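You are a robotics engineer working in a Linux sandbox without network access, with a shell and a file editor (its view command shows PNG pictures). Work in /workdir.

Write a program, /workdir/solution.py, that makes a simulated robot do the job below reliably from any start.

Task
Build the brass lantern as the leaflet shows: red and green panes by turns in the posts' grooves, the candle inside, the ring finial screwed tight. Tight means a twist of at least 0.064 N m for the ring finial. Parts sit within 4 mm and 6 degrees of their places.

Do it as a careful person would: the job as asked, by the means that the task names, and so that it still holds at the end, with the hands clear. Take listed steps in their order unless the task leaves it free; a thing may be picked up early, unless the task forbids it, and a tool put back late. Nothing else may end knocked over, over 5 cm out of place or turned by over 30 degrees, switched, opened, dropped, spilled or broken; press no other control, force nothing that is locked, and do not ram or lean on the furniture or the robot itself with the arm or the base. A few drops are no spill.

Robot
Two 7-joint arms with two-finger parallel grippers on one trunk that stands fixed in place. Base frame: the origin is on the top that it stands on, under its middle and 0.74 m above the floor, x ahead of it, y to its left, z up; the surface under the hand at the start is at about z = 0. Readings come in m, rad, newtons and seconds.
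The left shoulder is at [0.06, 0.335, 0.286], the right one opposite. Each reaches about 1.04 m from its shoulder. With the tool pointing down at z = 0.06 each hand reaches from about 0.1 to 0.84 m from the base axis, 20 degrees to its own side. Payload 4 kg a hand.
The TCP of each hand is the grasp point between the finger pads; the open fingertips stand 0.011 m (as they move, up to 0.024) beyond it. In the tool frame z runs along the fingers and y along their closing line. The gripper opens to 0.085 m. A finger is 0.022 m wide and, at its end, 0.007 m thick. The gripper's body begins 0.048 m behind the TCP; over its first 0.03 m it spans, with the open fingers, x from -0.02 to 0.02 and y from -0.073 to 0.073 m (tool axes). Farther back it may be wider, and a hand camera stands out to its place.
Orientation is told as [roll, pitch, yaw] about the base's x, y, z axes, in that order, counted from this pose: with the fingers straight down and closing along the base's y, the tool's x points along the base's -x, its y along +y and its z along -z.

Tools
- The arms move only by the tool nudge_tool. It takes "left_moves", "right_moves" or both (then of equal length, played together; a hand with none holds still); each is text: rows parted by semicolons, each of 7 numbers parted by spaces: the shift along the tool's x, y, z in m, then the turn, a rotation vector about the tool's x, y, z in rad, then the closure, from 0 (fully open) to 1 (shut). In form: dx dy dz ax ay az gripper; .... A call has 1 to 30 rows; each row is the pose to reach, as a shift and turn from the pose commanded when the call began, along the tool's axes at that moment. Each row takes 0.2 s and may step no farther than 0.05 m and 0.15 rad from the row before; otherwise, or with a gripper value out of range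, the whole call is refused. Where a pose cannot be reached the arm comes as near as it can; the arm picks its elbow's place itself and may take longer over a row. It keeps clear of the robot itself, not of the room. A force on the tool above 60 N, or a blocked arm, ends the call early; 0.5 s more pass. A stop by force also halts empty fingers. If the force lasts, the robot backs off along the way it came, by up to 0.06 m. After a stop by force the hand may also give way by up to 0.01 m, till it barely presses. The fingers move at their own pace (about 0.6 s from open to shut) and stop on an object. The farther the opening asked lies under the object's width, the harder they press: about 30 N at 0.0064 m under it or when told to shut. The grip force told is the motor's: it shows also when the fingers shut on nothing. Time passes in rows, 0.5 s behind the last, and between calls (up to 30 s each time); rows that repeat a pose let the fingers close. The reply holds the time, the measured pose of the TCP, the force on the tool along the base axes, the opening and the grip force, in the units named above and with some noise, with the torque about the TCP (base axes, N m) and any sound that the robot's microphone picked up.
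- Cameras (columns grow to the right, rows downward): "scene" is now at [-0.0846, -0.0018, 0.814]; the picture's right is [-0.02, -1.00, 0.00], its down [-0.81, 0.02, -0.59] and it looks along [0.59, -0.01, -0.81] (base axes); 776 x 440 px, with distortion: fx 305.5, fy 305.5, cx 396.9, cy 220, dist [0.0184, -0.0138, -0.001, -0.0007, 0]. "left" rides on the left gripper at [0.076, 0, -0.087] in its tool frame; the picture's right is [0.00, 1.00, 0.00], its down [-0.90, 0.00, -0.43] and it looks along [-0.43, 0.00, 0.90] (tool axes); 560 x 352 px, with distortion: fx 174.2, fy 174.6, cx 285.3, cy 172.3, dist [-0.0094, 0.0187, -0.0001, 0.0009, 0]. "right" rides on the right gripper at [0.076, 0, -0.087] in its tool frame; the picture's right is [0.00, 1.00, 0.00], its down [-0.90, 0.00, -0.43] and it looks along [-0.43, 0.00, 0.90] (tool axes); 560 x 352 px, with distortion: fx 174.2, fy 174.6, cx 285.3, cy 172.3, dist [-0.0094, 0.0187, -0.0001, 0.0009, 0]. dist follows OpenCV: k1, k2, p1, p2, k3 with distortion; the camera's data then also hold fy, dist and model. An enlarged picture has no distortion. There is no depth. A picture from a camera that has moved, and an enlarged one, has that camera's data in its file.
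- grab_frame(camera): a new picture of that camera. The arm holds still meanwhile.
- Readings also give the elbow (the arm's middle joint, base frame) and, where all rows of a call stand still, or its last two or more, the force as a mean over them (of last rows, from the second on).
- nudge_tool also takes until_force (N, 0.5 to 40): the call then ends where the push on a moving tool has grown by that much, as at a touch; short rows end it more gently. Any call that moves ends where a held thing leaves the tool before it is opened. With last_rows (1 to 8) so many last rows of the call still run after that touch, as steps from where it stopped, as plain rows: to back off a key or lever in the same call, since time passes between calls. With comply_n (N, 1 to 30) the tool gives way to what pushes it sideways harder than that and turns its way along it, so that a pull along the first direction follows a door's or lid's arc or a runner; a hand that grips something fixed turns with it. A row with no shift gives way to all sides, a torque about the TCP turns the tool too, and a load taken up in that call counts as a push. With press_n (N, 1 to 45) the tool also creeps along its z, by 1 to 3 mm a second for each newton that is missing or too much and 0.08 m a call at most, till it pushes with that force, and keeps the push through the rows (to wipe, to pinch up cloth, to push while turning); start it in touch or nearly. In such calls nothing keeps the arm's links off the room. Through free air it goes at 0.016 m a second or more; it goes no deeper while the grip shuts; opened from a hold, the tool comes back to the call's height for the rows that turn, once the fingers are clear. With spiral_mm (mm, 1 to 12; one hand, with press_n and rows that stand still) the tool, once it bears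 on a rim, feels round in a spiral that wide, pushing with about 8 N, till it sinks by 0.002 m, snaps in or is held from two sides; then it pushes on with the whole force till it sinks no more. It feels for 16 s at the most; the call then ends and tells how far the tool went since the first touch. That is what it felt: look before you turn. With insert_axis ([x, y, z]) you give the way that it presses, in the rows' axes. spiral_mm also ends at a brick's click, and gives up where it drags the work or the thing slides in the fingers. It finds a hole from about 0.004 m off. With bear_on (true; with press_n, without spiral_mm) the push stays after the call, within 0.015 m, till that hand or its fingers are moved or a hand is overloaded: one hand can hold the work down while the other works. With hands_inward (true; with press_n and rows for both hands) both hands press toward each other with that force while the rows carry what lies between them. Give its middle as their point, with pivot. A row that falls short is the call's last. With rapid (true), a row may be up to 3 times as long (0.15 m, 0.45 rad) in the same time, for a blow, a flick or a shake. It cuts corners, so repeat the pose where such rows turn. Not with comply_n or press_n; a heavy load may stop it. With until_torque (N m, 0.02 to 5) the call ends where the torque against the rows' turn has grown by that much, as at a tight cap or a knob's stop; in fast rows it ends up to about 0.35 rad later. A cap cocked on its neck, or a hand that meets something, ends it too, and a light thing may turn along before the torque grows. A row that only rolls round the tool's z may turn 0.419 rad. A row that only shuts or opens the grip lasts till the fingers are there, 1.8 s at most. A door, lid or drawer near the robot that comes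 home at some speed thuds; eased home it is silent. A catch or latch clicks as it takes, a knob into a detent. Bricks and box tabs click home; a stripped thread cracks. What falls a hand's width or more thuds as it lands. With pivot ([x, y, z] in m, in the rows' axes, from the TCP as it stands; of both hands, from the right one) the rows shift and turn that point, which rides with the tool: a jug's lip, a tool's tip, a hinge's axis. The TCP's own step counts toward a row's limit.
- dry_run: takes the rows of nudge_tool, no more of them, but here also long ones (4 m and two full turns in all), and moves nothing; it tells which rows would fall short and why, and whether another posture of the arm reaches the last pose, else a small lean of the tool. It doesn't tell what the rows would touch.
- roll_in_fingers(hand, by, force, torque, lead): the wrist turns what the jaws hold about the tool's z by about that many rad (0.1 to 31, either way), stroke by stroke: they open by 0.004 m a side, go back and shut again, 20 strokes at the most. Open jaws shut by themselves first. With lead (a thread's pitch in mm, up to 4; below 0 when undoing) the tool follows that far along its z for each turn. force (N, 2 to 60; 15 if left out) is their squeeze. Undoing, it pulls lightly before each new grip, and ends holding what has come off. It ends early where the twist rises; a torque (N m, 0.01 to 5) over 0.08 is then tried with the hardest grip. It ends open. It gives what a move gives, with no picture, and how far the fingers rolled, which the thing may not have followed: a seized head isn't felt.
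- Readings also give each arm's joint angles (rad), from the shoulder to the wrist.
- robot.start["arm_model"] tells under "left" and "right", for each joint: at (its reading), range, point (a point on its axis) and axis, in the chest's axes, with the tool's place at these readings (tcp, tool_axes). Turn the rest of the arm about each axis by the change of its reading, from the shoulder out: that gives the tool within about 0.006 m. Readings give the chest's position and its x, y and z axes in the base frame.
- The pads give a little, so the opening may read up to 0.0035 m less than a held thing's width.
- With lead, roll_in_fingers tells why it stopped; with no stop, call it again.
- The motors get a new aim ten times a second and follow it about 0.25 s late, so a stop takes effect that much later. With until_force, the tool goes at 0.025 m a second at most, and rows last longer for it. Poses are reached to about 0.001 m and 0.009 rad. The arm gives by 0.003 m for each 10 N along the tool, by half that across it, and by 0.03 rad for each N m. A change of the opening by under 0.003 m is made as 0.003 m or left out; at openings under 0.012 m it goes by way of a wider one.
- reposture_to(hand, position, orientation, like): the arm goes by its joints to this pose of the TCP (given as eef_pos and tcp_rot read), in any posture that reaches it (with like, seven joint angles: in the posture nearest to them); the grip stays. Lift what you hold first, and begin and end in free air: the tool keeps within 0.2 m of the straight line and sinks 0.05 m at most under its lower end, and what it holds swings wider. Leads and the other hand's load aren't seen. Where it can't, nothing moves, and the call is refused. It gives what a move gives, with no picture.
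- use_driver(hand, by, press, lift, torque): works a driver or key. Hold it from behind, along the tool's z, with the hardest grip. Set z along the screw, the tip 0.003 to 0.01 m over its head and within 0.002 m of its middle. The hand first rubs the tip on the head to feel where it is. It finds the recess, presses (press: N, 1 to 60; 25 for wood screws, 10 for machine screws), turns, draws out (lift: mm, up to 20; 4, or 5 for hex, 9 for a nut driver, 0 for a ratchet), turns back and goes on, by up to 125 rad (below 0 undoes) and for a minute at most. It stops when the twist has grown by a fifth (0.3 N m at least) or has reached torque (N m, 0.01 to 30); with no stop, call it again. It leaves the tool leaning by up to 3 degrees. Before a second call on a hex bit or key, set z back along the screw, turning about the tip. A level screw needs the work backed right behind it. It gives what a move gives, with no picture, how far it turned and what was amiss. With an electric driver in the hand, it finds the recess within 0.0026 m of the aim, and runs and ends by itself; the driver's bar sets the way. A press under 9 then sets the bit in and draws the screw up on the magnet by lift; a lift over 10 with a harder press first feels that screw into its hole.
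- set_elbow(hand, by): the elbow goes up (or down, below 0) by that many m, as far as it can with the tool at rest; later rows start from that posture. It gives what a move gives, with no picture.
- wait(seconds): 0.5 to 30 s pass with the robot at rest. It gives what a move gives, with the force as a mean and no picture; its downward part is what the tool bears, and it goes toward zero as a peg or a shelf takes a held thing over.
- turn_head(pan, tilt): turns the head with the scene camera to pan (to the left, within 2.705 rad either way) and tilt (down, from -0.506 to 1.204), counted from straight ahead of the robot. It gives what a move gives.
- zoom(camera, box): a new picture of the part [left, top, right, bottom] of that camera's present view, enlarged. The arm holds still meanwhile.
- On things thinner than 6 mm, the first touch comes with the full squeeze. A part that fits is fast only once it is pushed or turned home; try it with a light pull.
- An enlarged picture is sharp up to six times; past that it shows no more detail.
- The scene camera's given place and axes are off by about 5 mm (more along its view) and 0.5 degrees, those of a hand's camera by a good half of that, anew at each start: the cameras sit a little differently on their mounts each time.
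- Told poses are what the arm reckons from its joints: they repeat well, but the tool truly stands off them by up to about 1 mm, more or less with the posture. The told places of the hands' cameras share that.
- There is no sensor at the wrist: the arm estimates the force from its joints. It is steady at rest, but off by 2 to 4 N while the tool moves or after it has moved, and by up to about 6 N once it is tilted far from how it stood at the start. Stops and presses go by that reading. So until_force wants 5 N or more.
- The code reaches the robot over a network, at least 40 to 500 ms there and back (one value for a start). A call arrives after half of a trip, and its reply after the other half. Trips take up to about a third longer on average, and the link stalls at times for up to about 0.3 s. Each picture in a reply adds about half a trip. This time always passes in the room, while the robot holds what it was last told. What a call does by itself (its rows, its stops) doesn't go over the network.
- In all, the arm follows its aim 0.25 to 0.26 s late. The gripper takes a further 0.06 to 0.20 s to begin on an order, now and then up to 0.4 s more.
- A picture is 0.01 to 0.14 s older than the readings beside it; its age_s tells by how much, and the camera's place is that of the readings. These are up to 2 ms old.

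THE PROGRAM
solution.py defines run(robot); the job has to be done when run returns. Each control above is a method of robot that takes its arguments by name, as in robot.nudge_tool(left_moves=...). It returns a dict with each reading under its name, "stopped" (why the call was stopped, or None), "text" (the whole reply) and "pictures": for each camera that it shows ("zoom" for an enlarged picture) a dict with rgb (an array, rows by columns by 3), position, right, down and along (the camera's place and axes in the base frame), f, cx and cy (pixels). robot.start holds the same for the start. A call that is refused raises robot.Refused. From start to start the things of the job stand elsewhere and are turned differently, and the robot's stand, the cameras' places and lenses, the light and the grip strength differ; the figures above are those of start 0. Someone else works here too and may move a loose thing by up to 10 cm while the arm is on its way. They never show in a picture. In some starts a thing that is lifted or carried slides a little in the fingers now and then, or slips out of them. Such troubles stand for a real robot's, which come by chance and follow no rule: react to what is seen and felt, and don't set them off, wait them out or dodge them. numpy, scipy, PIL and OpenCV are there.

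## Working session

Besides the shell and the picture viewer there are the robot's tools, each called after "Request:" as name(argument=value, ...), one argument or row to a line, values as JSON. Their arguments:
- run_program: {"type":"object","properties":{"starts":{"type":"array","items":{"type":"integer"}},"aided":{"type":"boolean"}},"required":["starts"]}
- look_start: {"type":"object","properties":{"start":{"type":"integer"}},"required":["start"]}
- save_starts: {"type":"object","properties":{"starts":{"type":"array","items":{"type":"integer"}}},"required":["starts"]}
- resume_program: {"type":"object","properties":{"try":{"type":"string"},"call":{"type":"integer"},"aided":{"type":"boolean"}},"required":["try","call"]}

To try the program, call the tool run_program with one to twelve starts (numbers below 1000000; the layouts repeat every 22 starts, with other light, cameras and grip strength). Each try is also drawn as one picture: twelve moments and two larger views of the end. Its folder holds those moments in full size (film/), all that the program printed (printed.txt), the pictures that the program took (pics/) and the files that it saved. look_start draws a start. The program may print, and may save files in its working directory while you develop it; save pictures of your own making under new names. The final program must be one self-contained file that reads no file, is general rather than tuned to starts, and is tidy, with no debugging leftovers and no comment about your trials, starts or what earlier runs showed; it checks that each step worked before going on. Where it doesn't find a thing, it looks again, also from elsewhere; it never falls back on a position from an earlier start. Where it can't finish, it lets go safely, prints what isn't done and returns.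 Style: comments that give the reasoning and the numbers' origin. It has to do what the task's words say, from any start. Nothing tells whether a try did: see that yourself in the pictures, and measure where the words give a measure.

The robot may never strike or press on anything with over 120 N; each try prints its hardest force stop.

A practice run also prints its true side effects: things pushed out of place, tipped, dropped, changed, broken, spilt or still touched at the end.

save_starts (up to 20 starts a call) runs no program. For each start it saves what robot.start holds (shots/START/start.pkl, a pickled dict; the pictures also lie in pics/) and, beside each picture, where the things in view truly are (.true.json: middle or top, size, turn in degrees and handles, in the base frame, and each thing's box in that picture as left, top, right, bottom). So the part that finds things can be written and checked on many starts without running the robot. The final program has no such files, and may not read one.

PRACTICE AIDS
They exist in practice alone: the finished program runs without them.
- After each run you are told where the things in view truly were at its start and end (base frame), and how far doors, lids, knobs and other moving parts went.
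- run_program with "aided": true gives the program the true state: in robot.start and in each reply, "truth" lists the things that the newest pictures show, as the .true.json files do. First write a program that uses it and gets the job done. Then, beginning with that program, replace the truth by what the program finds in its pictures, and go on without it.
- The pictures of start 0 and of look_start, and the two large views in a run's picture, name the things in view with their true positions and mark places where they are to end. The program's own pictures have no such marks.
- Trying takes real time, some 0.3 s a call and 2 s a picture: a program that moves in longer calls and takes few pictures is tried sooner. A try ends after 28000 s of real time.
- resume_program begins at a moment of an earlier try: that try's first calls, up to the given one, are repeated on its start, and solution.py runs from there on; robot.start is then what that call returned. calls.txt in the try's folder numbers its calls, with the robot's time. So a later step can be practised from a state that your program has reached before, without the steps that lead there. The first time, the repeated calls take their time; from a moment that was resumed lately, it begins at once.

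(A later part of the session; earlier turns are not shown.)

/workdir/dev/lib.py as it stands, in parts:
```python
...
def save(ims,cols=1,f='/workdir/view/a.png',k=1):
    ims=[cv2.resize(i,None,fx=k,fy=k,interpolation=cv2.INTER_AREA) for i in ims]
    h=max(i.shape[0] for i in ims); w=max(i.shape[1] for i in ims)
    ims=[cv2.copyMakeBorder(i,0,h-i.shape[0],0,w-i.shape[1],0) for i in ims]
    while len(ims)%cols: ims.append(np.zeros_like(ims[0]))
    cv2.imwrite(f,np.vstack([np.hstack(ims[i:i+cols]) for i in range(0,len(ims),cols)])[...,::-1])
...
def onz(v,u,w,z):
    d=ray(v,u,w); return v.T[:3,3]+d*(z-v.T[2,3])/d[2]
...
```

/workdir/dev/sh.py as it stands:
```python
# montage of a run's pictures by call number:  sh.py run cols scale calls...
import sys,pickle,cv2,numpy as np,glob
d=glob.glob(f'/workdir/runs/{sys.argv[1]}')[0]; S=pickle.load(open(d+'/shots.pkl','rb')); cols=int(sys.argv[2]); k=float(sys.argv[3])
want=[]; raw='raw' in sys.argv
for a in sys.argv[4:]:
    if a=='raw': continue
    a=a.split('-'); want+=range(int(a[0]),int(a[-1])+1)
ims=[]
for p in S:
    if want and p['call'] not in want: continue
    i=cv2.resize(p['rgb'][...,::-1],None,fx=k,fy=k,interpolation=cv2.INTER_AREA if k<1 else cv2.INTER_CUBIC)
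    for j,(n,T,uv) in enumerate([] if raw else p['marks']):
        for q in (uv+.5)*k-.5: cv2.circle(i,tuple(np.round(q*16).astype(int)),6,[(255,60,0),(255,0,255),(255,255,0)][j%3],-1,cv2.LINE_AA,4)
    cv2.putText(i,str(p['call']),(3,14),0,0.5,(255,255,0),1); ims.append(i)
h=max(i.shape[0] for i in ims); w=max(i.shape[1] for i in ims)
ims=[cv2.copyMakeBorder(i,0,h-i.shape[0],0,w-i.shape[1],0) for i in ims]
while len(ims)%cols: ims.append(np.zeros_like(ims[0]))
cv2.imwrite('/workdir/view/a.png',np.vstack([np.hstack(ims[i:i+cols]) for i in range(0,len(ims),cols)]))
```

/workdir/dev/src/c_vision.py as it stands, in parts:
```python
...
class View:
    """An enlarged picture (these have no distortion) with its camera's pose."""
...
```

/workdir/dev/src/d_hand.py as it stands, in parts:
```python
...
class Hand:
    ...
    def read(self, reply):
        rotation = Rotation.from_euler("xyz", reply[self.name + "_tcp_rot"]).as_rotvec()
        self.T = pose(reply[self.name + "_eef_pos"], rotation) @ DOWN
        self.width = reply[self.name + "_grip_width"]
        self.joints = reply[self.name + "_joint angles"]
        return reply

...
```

```bash
cd /workdir; grep -v '   \. ' runs/012_start0/log.txt | cut -c1-420; grep -A3 'put' runs/012_start0/log.txt | grep '   \. ' | head -4;  grep -B1 'put' runs/012_start0/log.txt | grep '   \. '
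```

```text
[10 23] survey base [(0.78, '[514.   9.   0.] y28.0 t0.0')]
[12 29] cal 0.65 [511.6  10.5  -4.6] y29.8 t0.2
[14 31] cal 0.68 [512.7  10.9  -4.8] y29.8 t0.3
[16 33] cal 0.7 [512.2  10.1  -4.7] y29.8 t0.2
[18 36] cal 0.64 [511.3   4.8  -4.6] y29.8 t0.2
[20 41] cal 0.64 [518.5  10.9  -4.5] y29.8 t0.2
[22 45] cal 0.68 [520.8   5.   -4.4] y29.8 t0.4
[22 45] calibrated left 0.62 [ 0.6 -2.9 -0.  -1.9 -5.2 37.9  2.7 -0.6 -5.6  3.   4.5 -5.5] [515.9   6.7  -0. ] y30.2 t0.3
[26 54] survey crown [(0.82, '[427. 352.   4.] y24.0 t0.0')]
[26 54] survey red pane [(0.66, '[409. 439.   8.] y50.0 t0.0'), (0.65, '[613. 181.   8.] y80.0 t0.0'), (0.65, '[577. 184.   8.] y80.0 t0.0'), (0.54, '[436. 466.   8.] y125.0 t0.0')]
[26 54] survey green pane [(0.55, '[538. 190.   8.] y100.0 t0.0'), (0.52, '[472. 193.   8.] y85.0 t0.0'), (0.45, '[505. 190.   8.] y90.0 t0.0'), (0.42, '[538. 217.   8.] y100.0 t0.0')]
[29 64] cal 0.68 [513.6   5.2   7.3] y30.0 t0.4
[31 67] cal 0.69 [513.8   5.2   5.9] y30.0 t0.1
[33 69] cal 0.68 [514.2   6.1   6.6] y30.0 t0.3
[35 72] cal 0.65 [511.7   5.2   6.6] y30.0 t0.2
[37 77] cal 0.65 [514.2   8.7   6.7] y30.0 t0.5
[39 80] cal 0.69 [511.5   9.3   6.9] y30.0 t0.5
[39 80] calibrated right 0.66 [-2.8  2.2  0.   0.7  2.2 -1.9 -0.1 -0.5  6.8  3.8 -6.  -3.6] [512.4   7.2  -0. ] y30.1 t0.2
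[43 89] survey post [(0.76, '[ 451. -153.    9.] y0.0 t0.0'), (0.75, '[ 508. -207.    9.] y0.0 t0.0'), (0.73, '[ 451. -204.    9.] y0.0 t0.0'), (0.72, '[ 451. -258.    9.] y0.0 t0.0'), (0.69, '[ 508. -153.    9.] y0.0 t0.0'), (0.67, '[ 508. -258.    9.] y0.0 t0.0')]
[43 89] survey roof [(0.79, '[ 475. -336.    4.] y30.0 t0.0')]
[43 89] survey finial [(0.77, '[ 612.  -210.    17.9] y-90.0 t90.0'), (0.61, '[ 560.  -408.7   17.9] y-30.0 t90.0')]
[43 89] survey cup [(0.82, '[ 550. -423.    3.] y0.0 t0.0'), (0.68, '[ 598. -207.    6.] y-45.0 t20.1')]
[43 89] survey candle [(0.78, '[ 628. -240.    5.] y0.0 t0.0'), (0.51, '[ 736.  -567.    13.5] y90.0 t90.0')]
[47 118] found cup 0.73 [ 552.5 -424.1   -0.1] y-0.0 t0.6
[50 123] gripped 0.0288 [ 551.6 -423.4   35. ] y30.0 t179.3
[52 128] held 0.74 [ 0.6 -0.  -0.2] [ 0.4  0.8 -0. ]
[52 128] base 0.65 [512.5   7.3   0.2] y30.0 t0.2
[54 132] put cup True [ 0.3 -0.8  0.2]
[57 134] check 0.74 [ 0.2 -0.   0.8] [ 0.6 -0.7 -0. ]
[61 141] found candle 0.77 [ 627.5 -240.6    9. ] y-0.0 t0.3
[64 146] gripped 0.0212 [ 627.  -240.4   73.3] y30.2 t179.7
[66 150] held 0.66 [ 0.5 -0.6  0.2] [-0.9  0.3  0. ]
[66 150] base 0.66 [512.4   7.4  -0. ] y30.1 t0.2
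[68 153] put candle True [ 0.7 -0.4 21.8]
[71 155] check 0.8 [ 0.8 -0.1  3.1] [-0.1 -0.2  0. ]
[73 159] found post 0.6 [ 450.5 -153.4    8.1] y-0.2 t0.5
[76 164] gripped 0.0156 [ 451.  -155.2  125.2] y89.6 t179.4
[78 167] held 0.64 [-0.7  1.4  2.2] [0.4 0.6 0.4]
[78 167] base 0.65 [512.1   7.6   0.5] y30.1 t0.1
[80 171] put post True [ 0.7 -2.3 -2.7]
[83 173] check 0.73 [ 0.1 -0.7 -2.2] [ 0.5 -0.1 -0.5]
[86 182] found post 0.66 [ 506.6 -205.4    7.7] y0.3 t0.0
[89 186] gripped 0.0156 [ 506.  -205.4  124.7] y-89.4 t179.7
[91 191] held 0.67 [-2.2 -2.1  1.1] [-0.3  0.7 -0.5]
[91 191] base 0.68 [512.3   7.3  -0.1] y30.1 t0.4
[93 195] put post True [ 0.3 -0.3 -0.9]
[96 198] check 0.63 [ 0.  -0.3 -1.7] [-0.3 -0.4 -0.2]
[98 202] found post 0.67 [ 450.3 -206.1    7.5] y0.2 t0.1
[101 207] gripped 0.0156 [ 450.7 -205.7  125. ] y-89.8 t179.8
[103 213] held 0.72 [-0.7 -2.1  0.5] [-0.3  0.  -0.5]
[103 213] base 0.64 [512.4   7.2  -0.1] y30.1 t0.3
[105 217] put post True [-1.3  0.  -0.9]
[108 219] check 0.66 [ 0.   0.5 -1.6] [-0.2 -0.6 -0. ]
[110 223] found post 0.56 [ 450.4 -259.5    7.9] y-0.2 t0.5
[113 228] gripped 0.0156 [ 451.2 -260.4  125.1] y90.0 t179.3
[115 234] held 0.68 [-0.9  1.7 -0.1] [0.5 0.3 1.1]
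[115 234] base 0.61 [512.5   6.8   0. ] y30.1 t0.3
[117 238] put post True [-1.8  0.1 -0.3]
[120 240] check 0.68 [-0.1 -1.  -1.7] [ 0.2 -0.5 -0.1]
[122 246] found post 0.7 [ 505.9 -153.2    7.8] y-0.1 t0.7
[125 251] gripped 0.0156 [ 505.3 -154.3  124.8] y90.0 t179.4
[127 256] held 0.68 [-2.9  1.6  0.9] [0.4 1.2 0.8]
[127 256] base 0.7 [512.8   7.1   0. ] y30.0 t0.4
[129 260] put post True [-0.8  0.1 -0.2]
[132 262] check 0.67 [-0.2 -0.8 -1.6] [ 0.1 -0.4  0.4]
[134 267] found post 0.63 [ 505.9 -259.5    7.9] y-0.0 t0.6
[137 271] gripped 0.0156 [ 505.5 -261.3  125. ] y89.8 t179.6
[139 275] held 0.66 [-2.9  1.6  1.5] [0.5 2.  0.8]
[139 275] base 0.64 [512.5   7.5   0.1] y30.0 t0.3
[141 279] put post True [ 0.4 -0.7 -1.6]
[144 281] check 0.66 [-0.  -0.6 -2. ] [ 0.1 -0.1  0.3]
[144 281] end real 1232 cpu 49
[55 133]    . nudge r [0.5121 0.0062 0.0471] F [0.1, -0.5, -0.5] w 0.0524 q7 -0.344  {"right joints allow a turn about the tool's z of": [3.665, -3.84]}
[56 134]    . nudge r [0.5129 0.0061 0.0975] F [0.3, -1.8, -0.8] w 0.0524 q7 -0.318  {"right joints allow a turn about the tool's z of": [3.491, -3.84]}
[69 154]    . nudge r [0.5119 0.0053 0.1015] F [1.2, -0.6, 0.6] w 0.0416 q7 -0.297  {"right joints allow a turn about the tool's z of": [3.665, -3.84]}
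[70 155]    . nudge r [0.5112 0.0052 0.1522] F [0.9, -0.7, 0.0] w 0.0416 q7 -0.279  {"right joints allow a turn about the tool's z of": [3.491, -3.84]}
[54 132]    . nudge r [0.5121 0.0062 0.0472] F [-0.1, -0.7, 0.5] w 0.0288 q7 -0.344 stopped in row 7 (right hand): the force on the tool changed by as much as was asked; the commanded pose now lies on the row's line, as far along as the tool go {"right joints allow a turn about the tool's z of": [3.665, -3.84], 'stopped in row 7 (right hand)': "the force on the tool changed by as much as was asked; the commanded pose now lies on the row's line, as far along as the tool got"}
[68 153]    . nudge r [0.5119 0.0053 0.1017] F [1.0, -0.8, 1.6] w 0.0208 q7 -0.297 stopped in row 5 (right hand): the force on the tool changed by as much as was asked; the commanded pose now lies on the row's line, as far along as the tool go {"right joints allow a turn about the tool's z of": [3.665, -3.84], 'stopped in row 5 (right hand)': "the force on the tool changed by as much as was asked; the commanded pose now lies on the row's line, as far along as the tool got"}
[80 171]    . nudge r [0.5656 0.0373 0.1301] F [-0.3, -1.2, 0.3] w 0.0156 q7 1.175 stopped in row 9 (right hand): the force on the tool changed by as much as was asked; the commanded pose now lies on the row's line, as far along as the tool go {"right joints allow a turn about the tool's z of": [4.887, -2.094], 'stopped in row 9 (right hand)': "the force on the tool changed by as much as was asked; the commanded pose now lies on the row's line, as far along as the tool got"}
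[93 195]    . nudge r [0.5137 0.0672 0.1301] F [-0.4, -1.7, 0.4] w 0.0156 q7 -0.838 stopped in row 9 (right hand): the force on the tool changed by as much as was asked; the commanded pose now lies on the row's line, as far along as the tool go {"right joints allow a turn about the tool's z of": [2.793, -4.363], 'stopped in row 9 (right hand)': "the force on the tool changed by as much as was asked; the commanded pose now lies on the row's line, as far along as the tool got"}
[105 217]    . nudge r [0.4606 0.037  0.1292] F [-0.2, -1.3, 0.5] w 0.0156 q7 0.051 stopped in row 9 (right hand): the force on the tool changed by as much as was asked; the commanded pose now lies on the row's line, as far along as the tool go {"right joints allow a turn about the tool's z of": [4.014, -3.491], 'stopped in row 9 (right hand)': "the force on the tool changed by as much as was asked; the commanded pose now lies on the row's line, as far along as the tool got"}
[117 238]    . nudge r [ 0.462  -0.0242  0.1293] F [0.6, -0.7, 0.1] w 0.0156 q7 -1.731 stopped in row 9 (right hand): the force on the tool changed by as much as was asked; the commanded pose now lies on the row's line, as far along as the tool go {"right joints allow a turn about the tool's z of": [2.269, -5.585], 'stopped in row 9 (right hand)': "the force on the tool changed by as much as was asked; the commanded pose now lies on the row's line, as far along as the tool got"}
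[129 260]    . nudge r [ 0.5153 -0.0531  0.1305] F [-0.3, -1.4, 1.1] w 0.0156 q7 -0.688 stopped in row 9 (right hand): the force on the tool changed by as much as was asked; the commanded pose now lies on the row's line, as far along as the tool go {"right joints allow a turn about the tool's z of": [3.316, -4.363], 'stopped in row 9 (right hand)': "the force on the tool changed by as much as was asked; the commanded pose now lies on the row's line, as far along as the tool got"}
[141 279]    . nudge r [ 0.566  -0.0213  0.13  ] F [0.1, -1.2, 1.0] w 0.0156 q7 0.262 stopped in row 9 (right hand): the force on the tool changed by as much as was asked; the commanded pose now lies on the row's line, as far along as the tool go {"right joints allow a turn about the tool's z of": [4.014, -3.142], 'stopped in row 9 (right hand)': "the force on the tool changed by as much as was asked; the commanded pose now lies on the row's line, as far along as the tool got"}
```

```bash
cd /workdir; python3 dev/sh.py '012_*' 3 1 47 52 66 71 78 139 137 144 43 134
```

```text
(no output)
```

View /workdir/view/a.png

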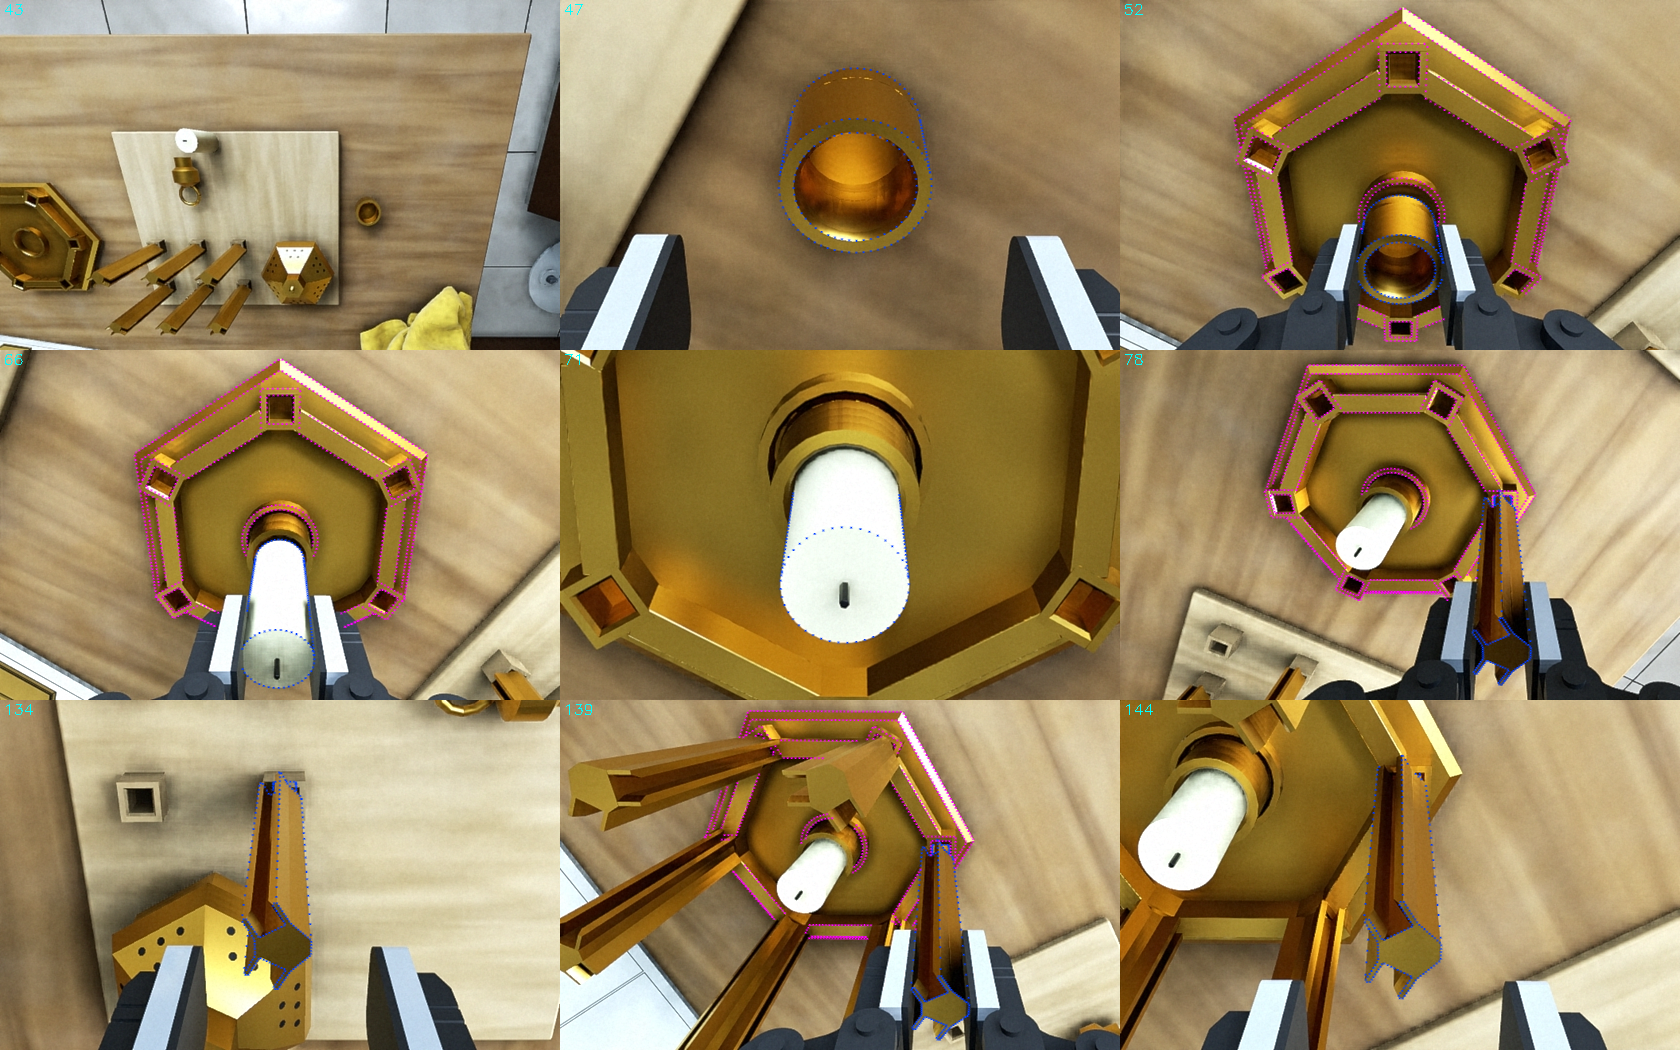

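```bash
cd /workdir; cat > /tmp/t.py <<'E'
exec(open('/workdir/dev/lib.py').read())
S={p['call']:View(p,p['fix']) for p in pickle.load(open('/workdir/runs/012_start0/shots.pkl','rb'))}
print([ (onz(S[43],u,w,.008)*1000).round() for u,w in((111,131),(339,131),(339,304),(139,304))])
for z in(.019,.021,.023): print(z,[ (onz(S[134],u,w-700,z)*1000).round(1) for u,w in((117,783),(161,783),(161,821),(117,821))])
v=S[71]; 
for z in (.080,.084,.086,.088): print(z,(onz(v,845-560,586-350,z)*1000).round(1),(onz(v,845-560,603-350,z)*1000).round(1))
for s in (1,3,9,17):
  P=pickle.load(open(f'/workdir/runs/011_start{s}/shots.pkl','rb'))['2_right']; v=View(P)
  c=np.array([x['centre'] for x in P['truth'] if x['name']=='grooved post']); print(s,c.mean(0),c[:,0].max()-c[:,0].min(),c[:,1].max()-c[:,1].min())
  print({1:lambda:[(onz(v,u-1120,w,.008)-c.mean(0)).round(3) for u,w in((1540,72),(1530,259),(1350,274))],17:lambda:[(onz(v,u-1120,w-700,.008)-c.mean(0)).round(3) for u,w in((1488,772),(1487,959),(1310,974),(1264,796))]}.get(s,lambda:0)())
E
python3 /tmp/t.py; python3 - <<'E'
import pickle
for d in('010_start7','008_start0','006_start0'):
    S=pickle.load(open(f'/workdir/runs/{d}/shots.pkl','rb')); print(d,list(S))
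E
```

```text
[array([ 640., -130.,    8.]), array([ 639., -389.,    8.]), array([ 421., -389.,    8.]), array([ 421., -102.,    8.])]
0.019 [array([ 441.3, -252.5,   19. ]), array([ 458.3, -252.6,   19. ]), array([ 456.9, -268.2,   19. ]), array([ 439.4, -268.1,   19. ])]
0.021 [array([ 441.8, -251.9,   21. ]), array([ 458.8, -252. ,   21. ]), array([ 457.4, -267.4,   21. ]), array([ 440. , -267.4,   21. ])]
0.023 [array([ 442.4, -251.3,   23. ]), array([ 459.2, -251.4,   23. ]), array([ 457.8, -266.7,   23. ]), array([ 440.6, -266.7,   23. ])]
0.08 [512.1   6.3  80. ] [509.4   4.7  80. ]
0.084 [513.7   7.2  84. ] [511.1   5.7  84. ]
0.086 [514.5   7.7  86. ] [512.    6.2  86. ]
0.088 [515.3   8.1  88. ] [512.8   6.6  88. ]
1 [ 0.479 -0.257  0.067] 0.055999999999999994 0.10600000000000001
[array([-0.056,  0.079, -0.059]), array([ 0.166,  0.083, -0.059]), array([ 0.164, -0.18 , -0.059])]
3 [ 0.478 -0.207  0.067] 0.055999999999999994 0.10600000000000001
0
9 [ 0.4287 -0.207   0.067 ] 0.056999999999999995 0.10600000000000001
0
17 [ 0.478 -0.307  0.067] 0.055999999999999994 0.10599999999999998
[array([-0.059,  0.074, -0.059]), array([ 0.161,  0.076, -0.059]), array([ 0.16 , -0.183, -0.059]), array([-0.061, -0.182, -0.059])]
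010_start7 ['0_cal', '1_cal', '2_cal', '3_cal', '4_cal', '5_cal', '6_cal', '7_crown', '8_crown', '9_crown', '10_crown', '11_pane_top', '12_pane_grip', '13_pane_up', '14_pane_foot', '15_pane_side', '16_pane_side', '17_cal', '18_cal', '19_cal', '20_cal', '21_cal', '22_cal', '23_cal', '24_roof', '25_roof', '26_roof', '27_fin', '28_fin', '29_fin', '30_cup', '31_cup', '32_cup', '33_candle', '34_candle', '35_candle']
008_start0 ['post_open', 'post_shut', 'post_shut_foot', 'post_up_foot', 'post_foot_a', 'post_all', 'post_foot_b', 'post_foot_c', 'roof_a', 'roof_b', 'crown_held', 'crown_a', 'crown_b', 'crown_c']
006_start0 ['post_top', 'post_top2', 'fin_top', 'roof_top', 'fin_obl', 'post_foot', 'post_head', 'roof_obl', 'cup']
```

```bash
cd /workdir; python3 - <<'E'
import pickle,cv2,numpy as np
exec(open('/workdir/dev/lib.py').read())
A=pickle.load(open('runs/008_start0/shots.pkl','rb')); B=pickle.load(open('runs/010_start7/shots.pkl','rb')); C=pickle.load(open('runs/006_start0/shots.pkl','rb'))
save([A[k]['rgb'] for k in('roof_a','roof_b','crown_a')]+[A['crown_b']['rgb'],B['26_roof']['rgb'],B['29_fin']['rgb']],3)
E
```

```text
(no output)
```

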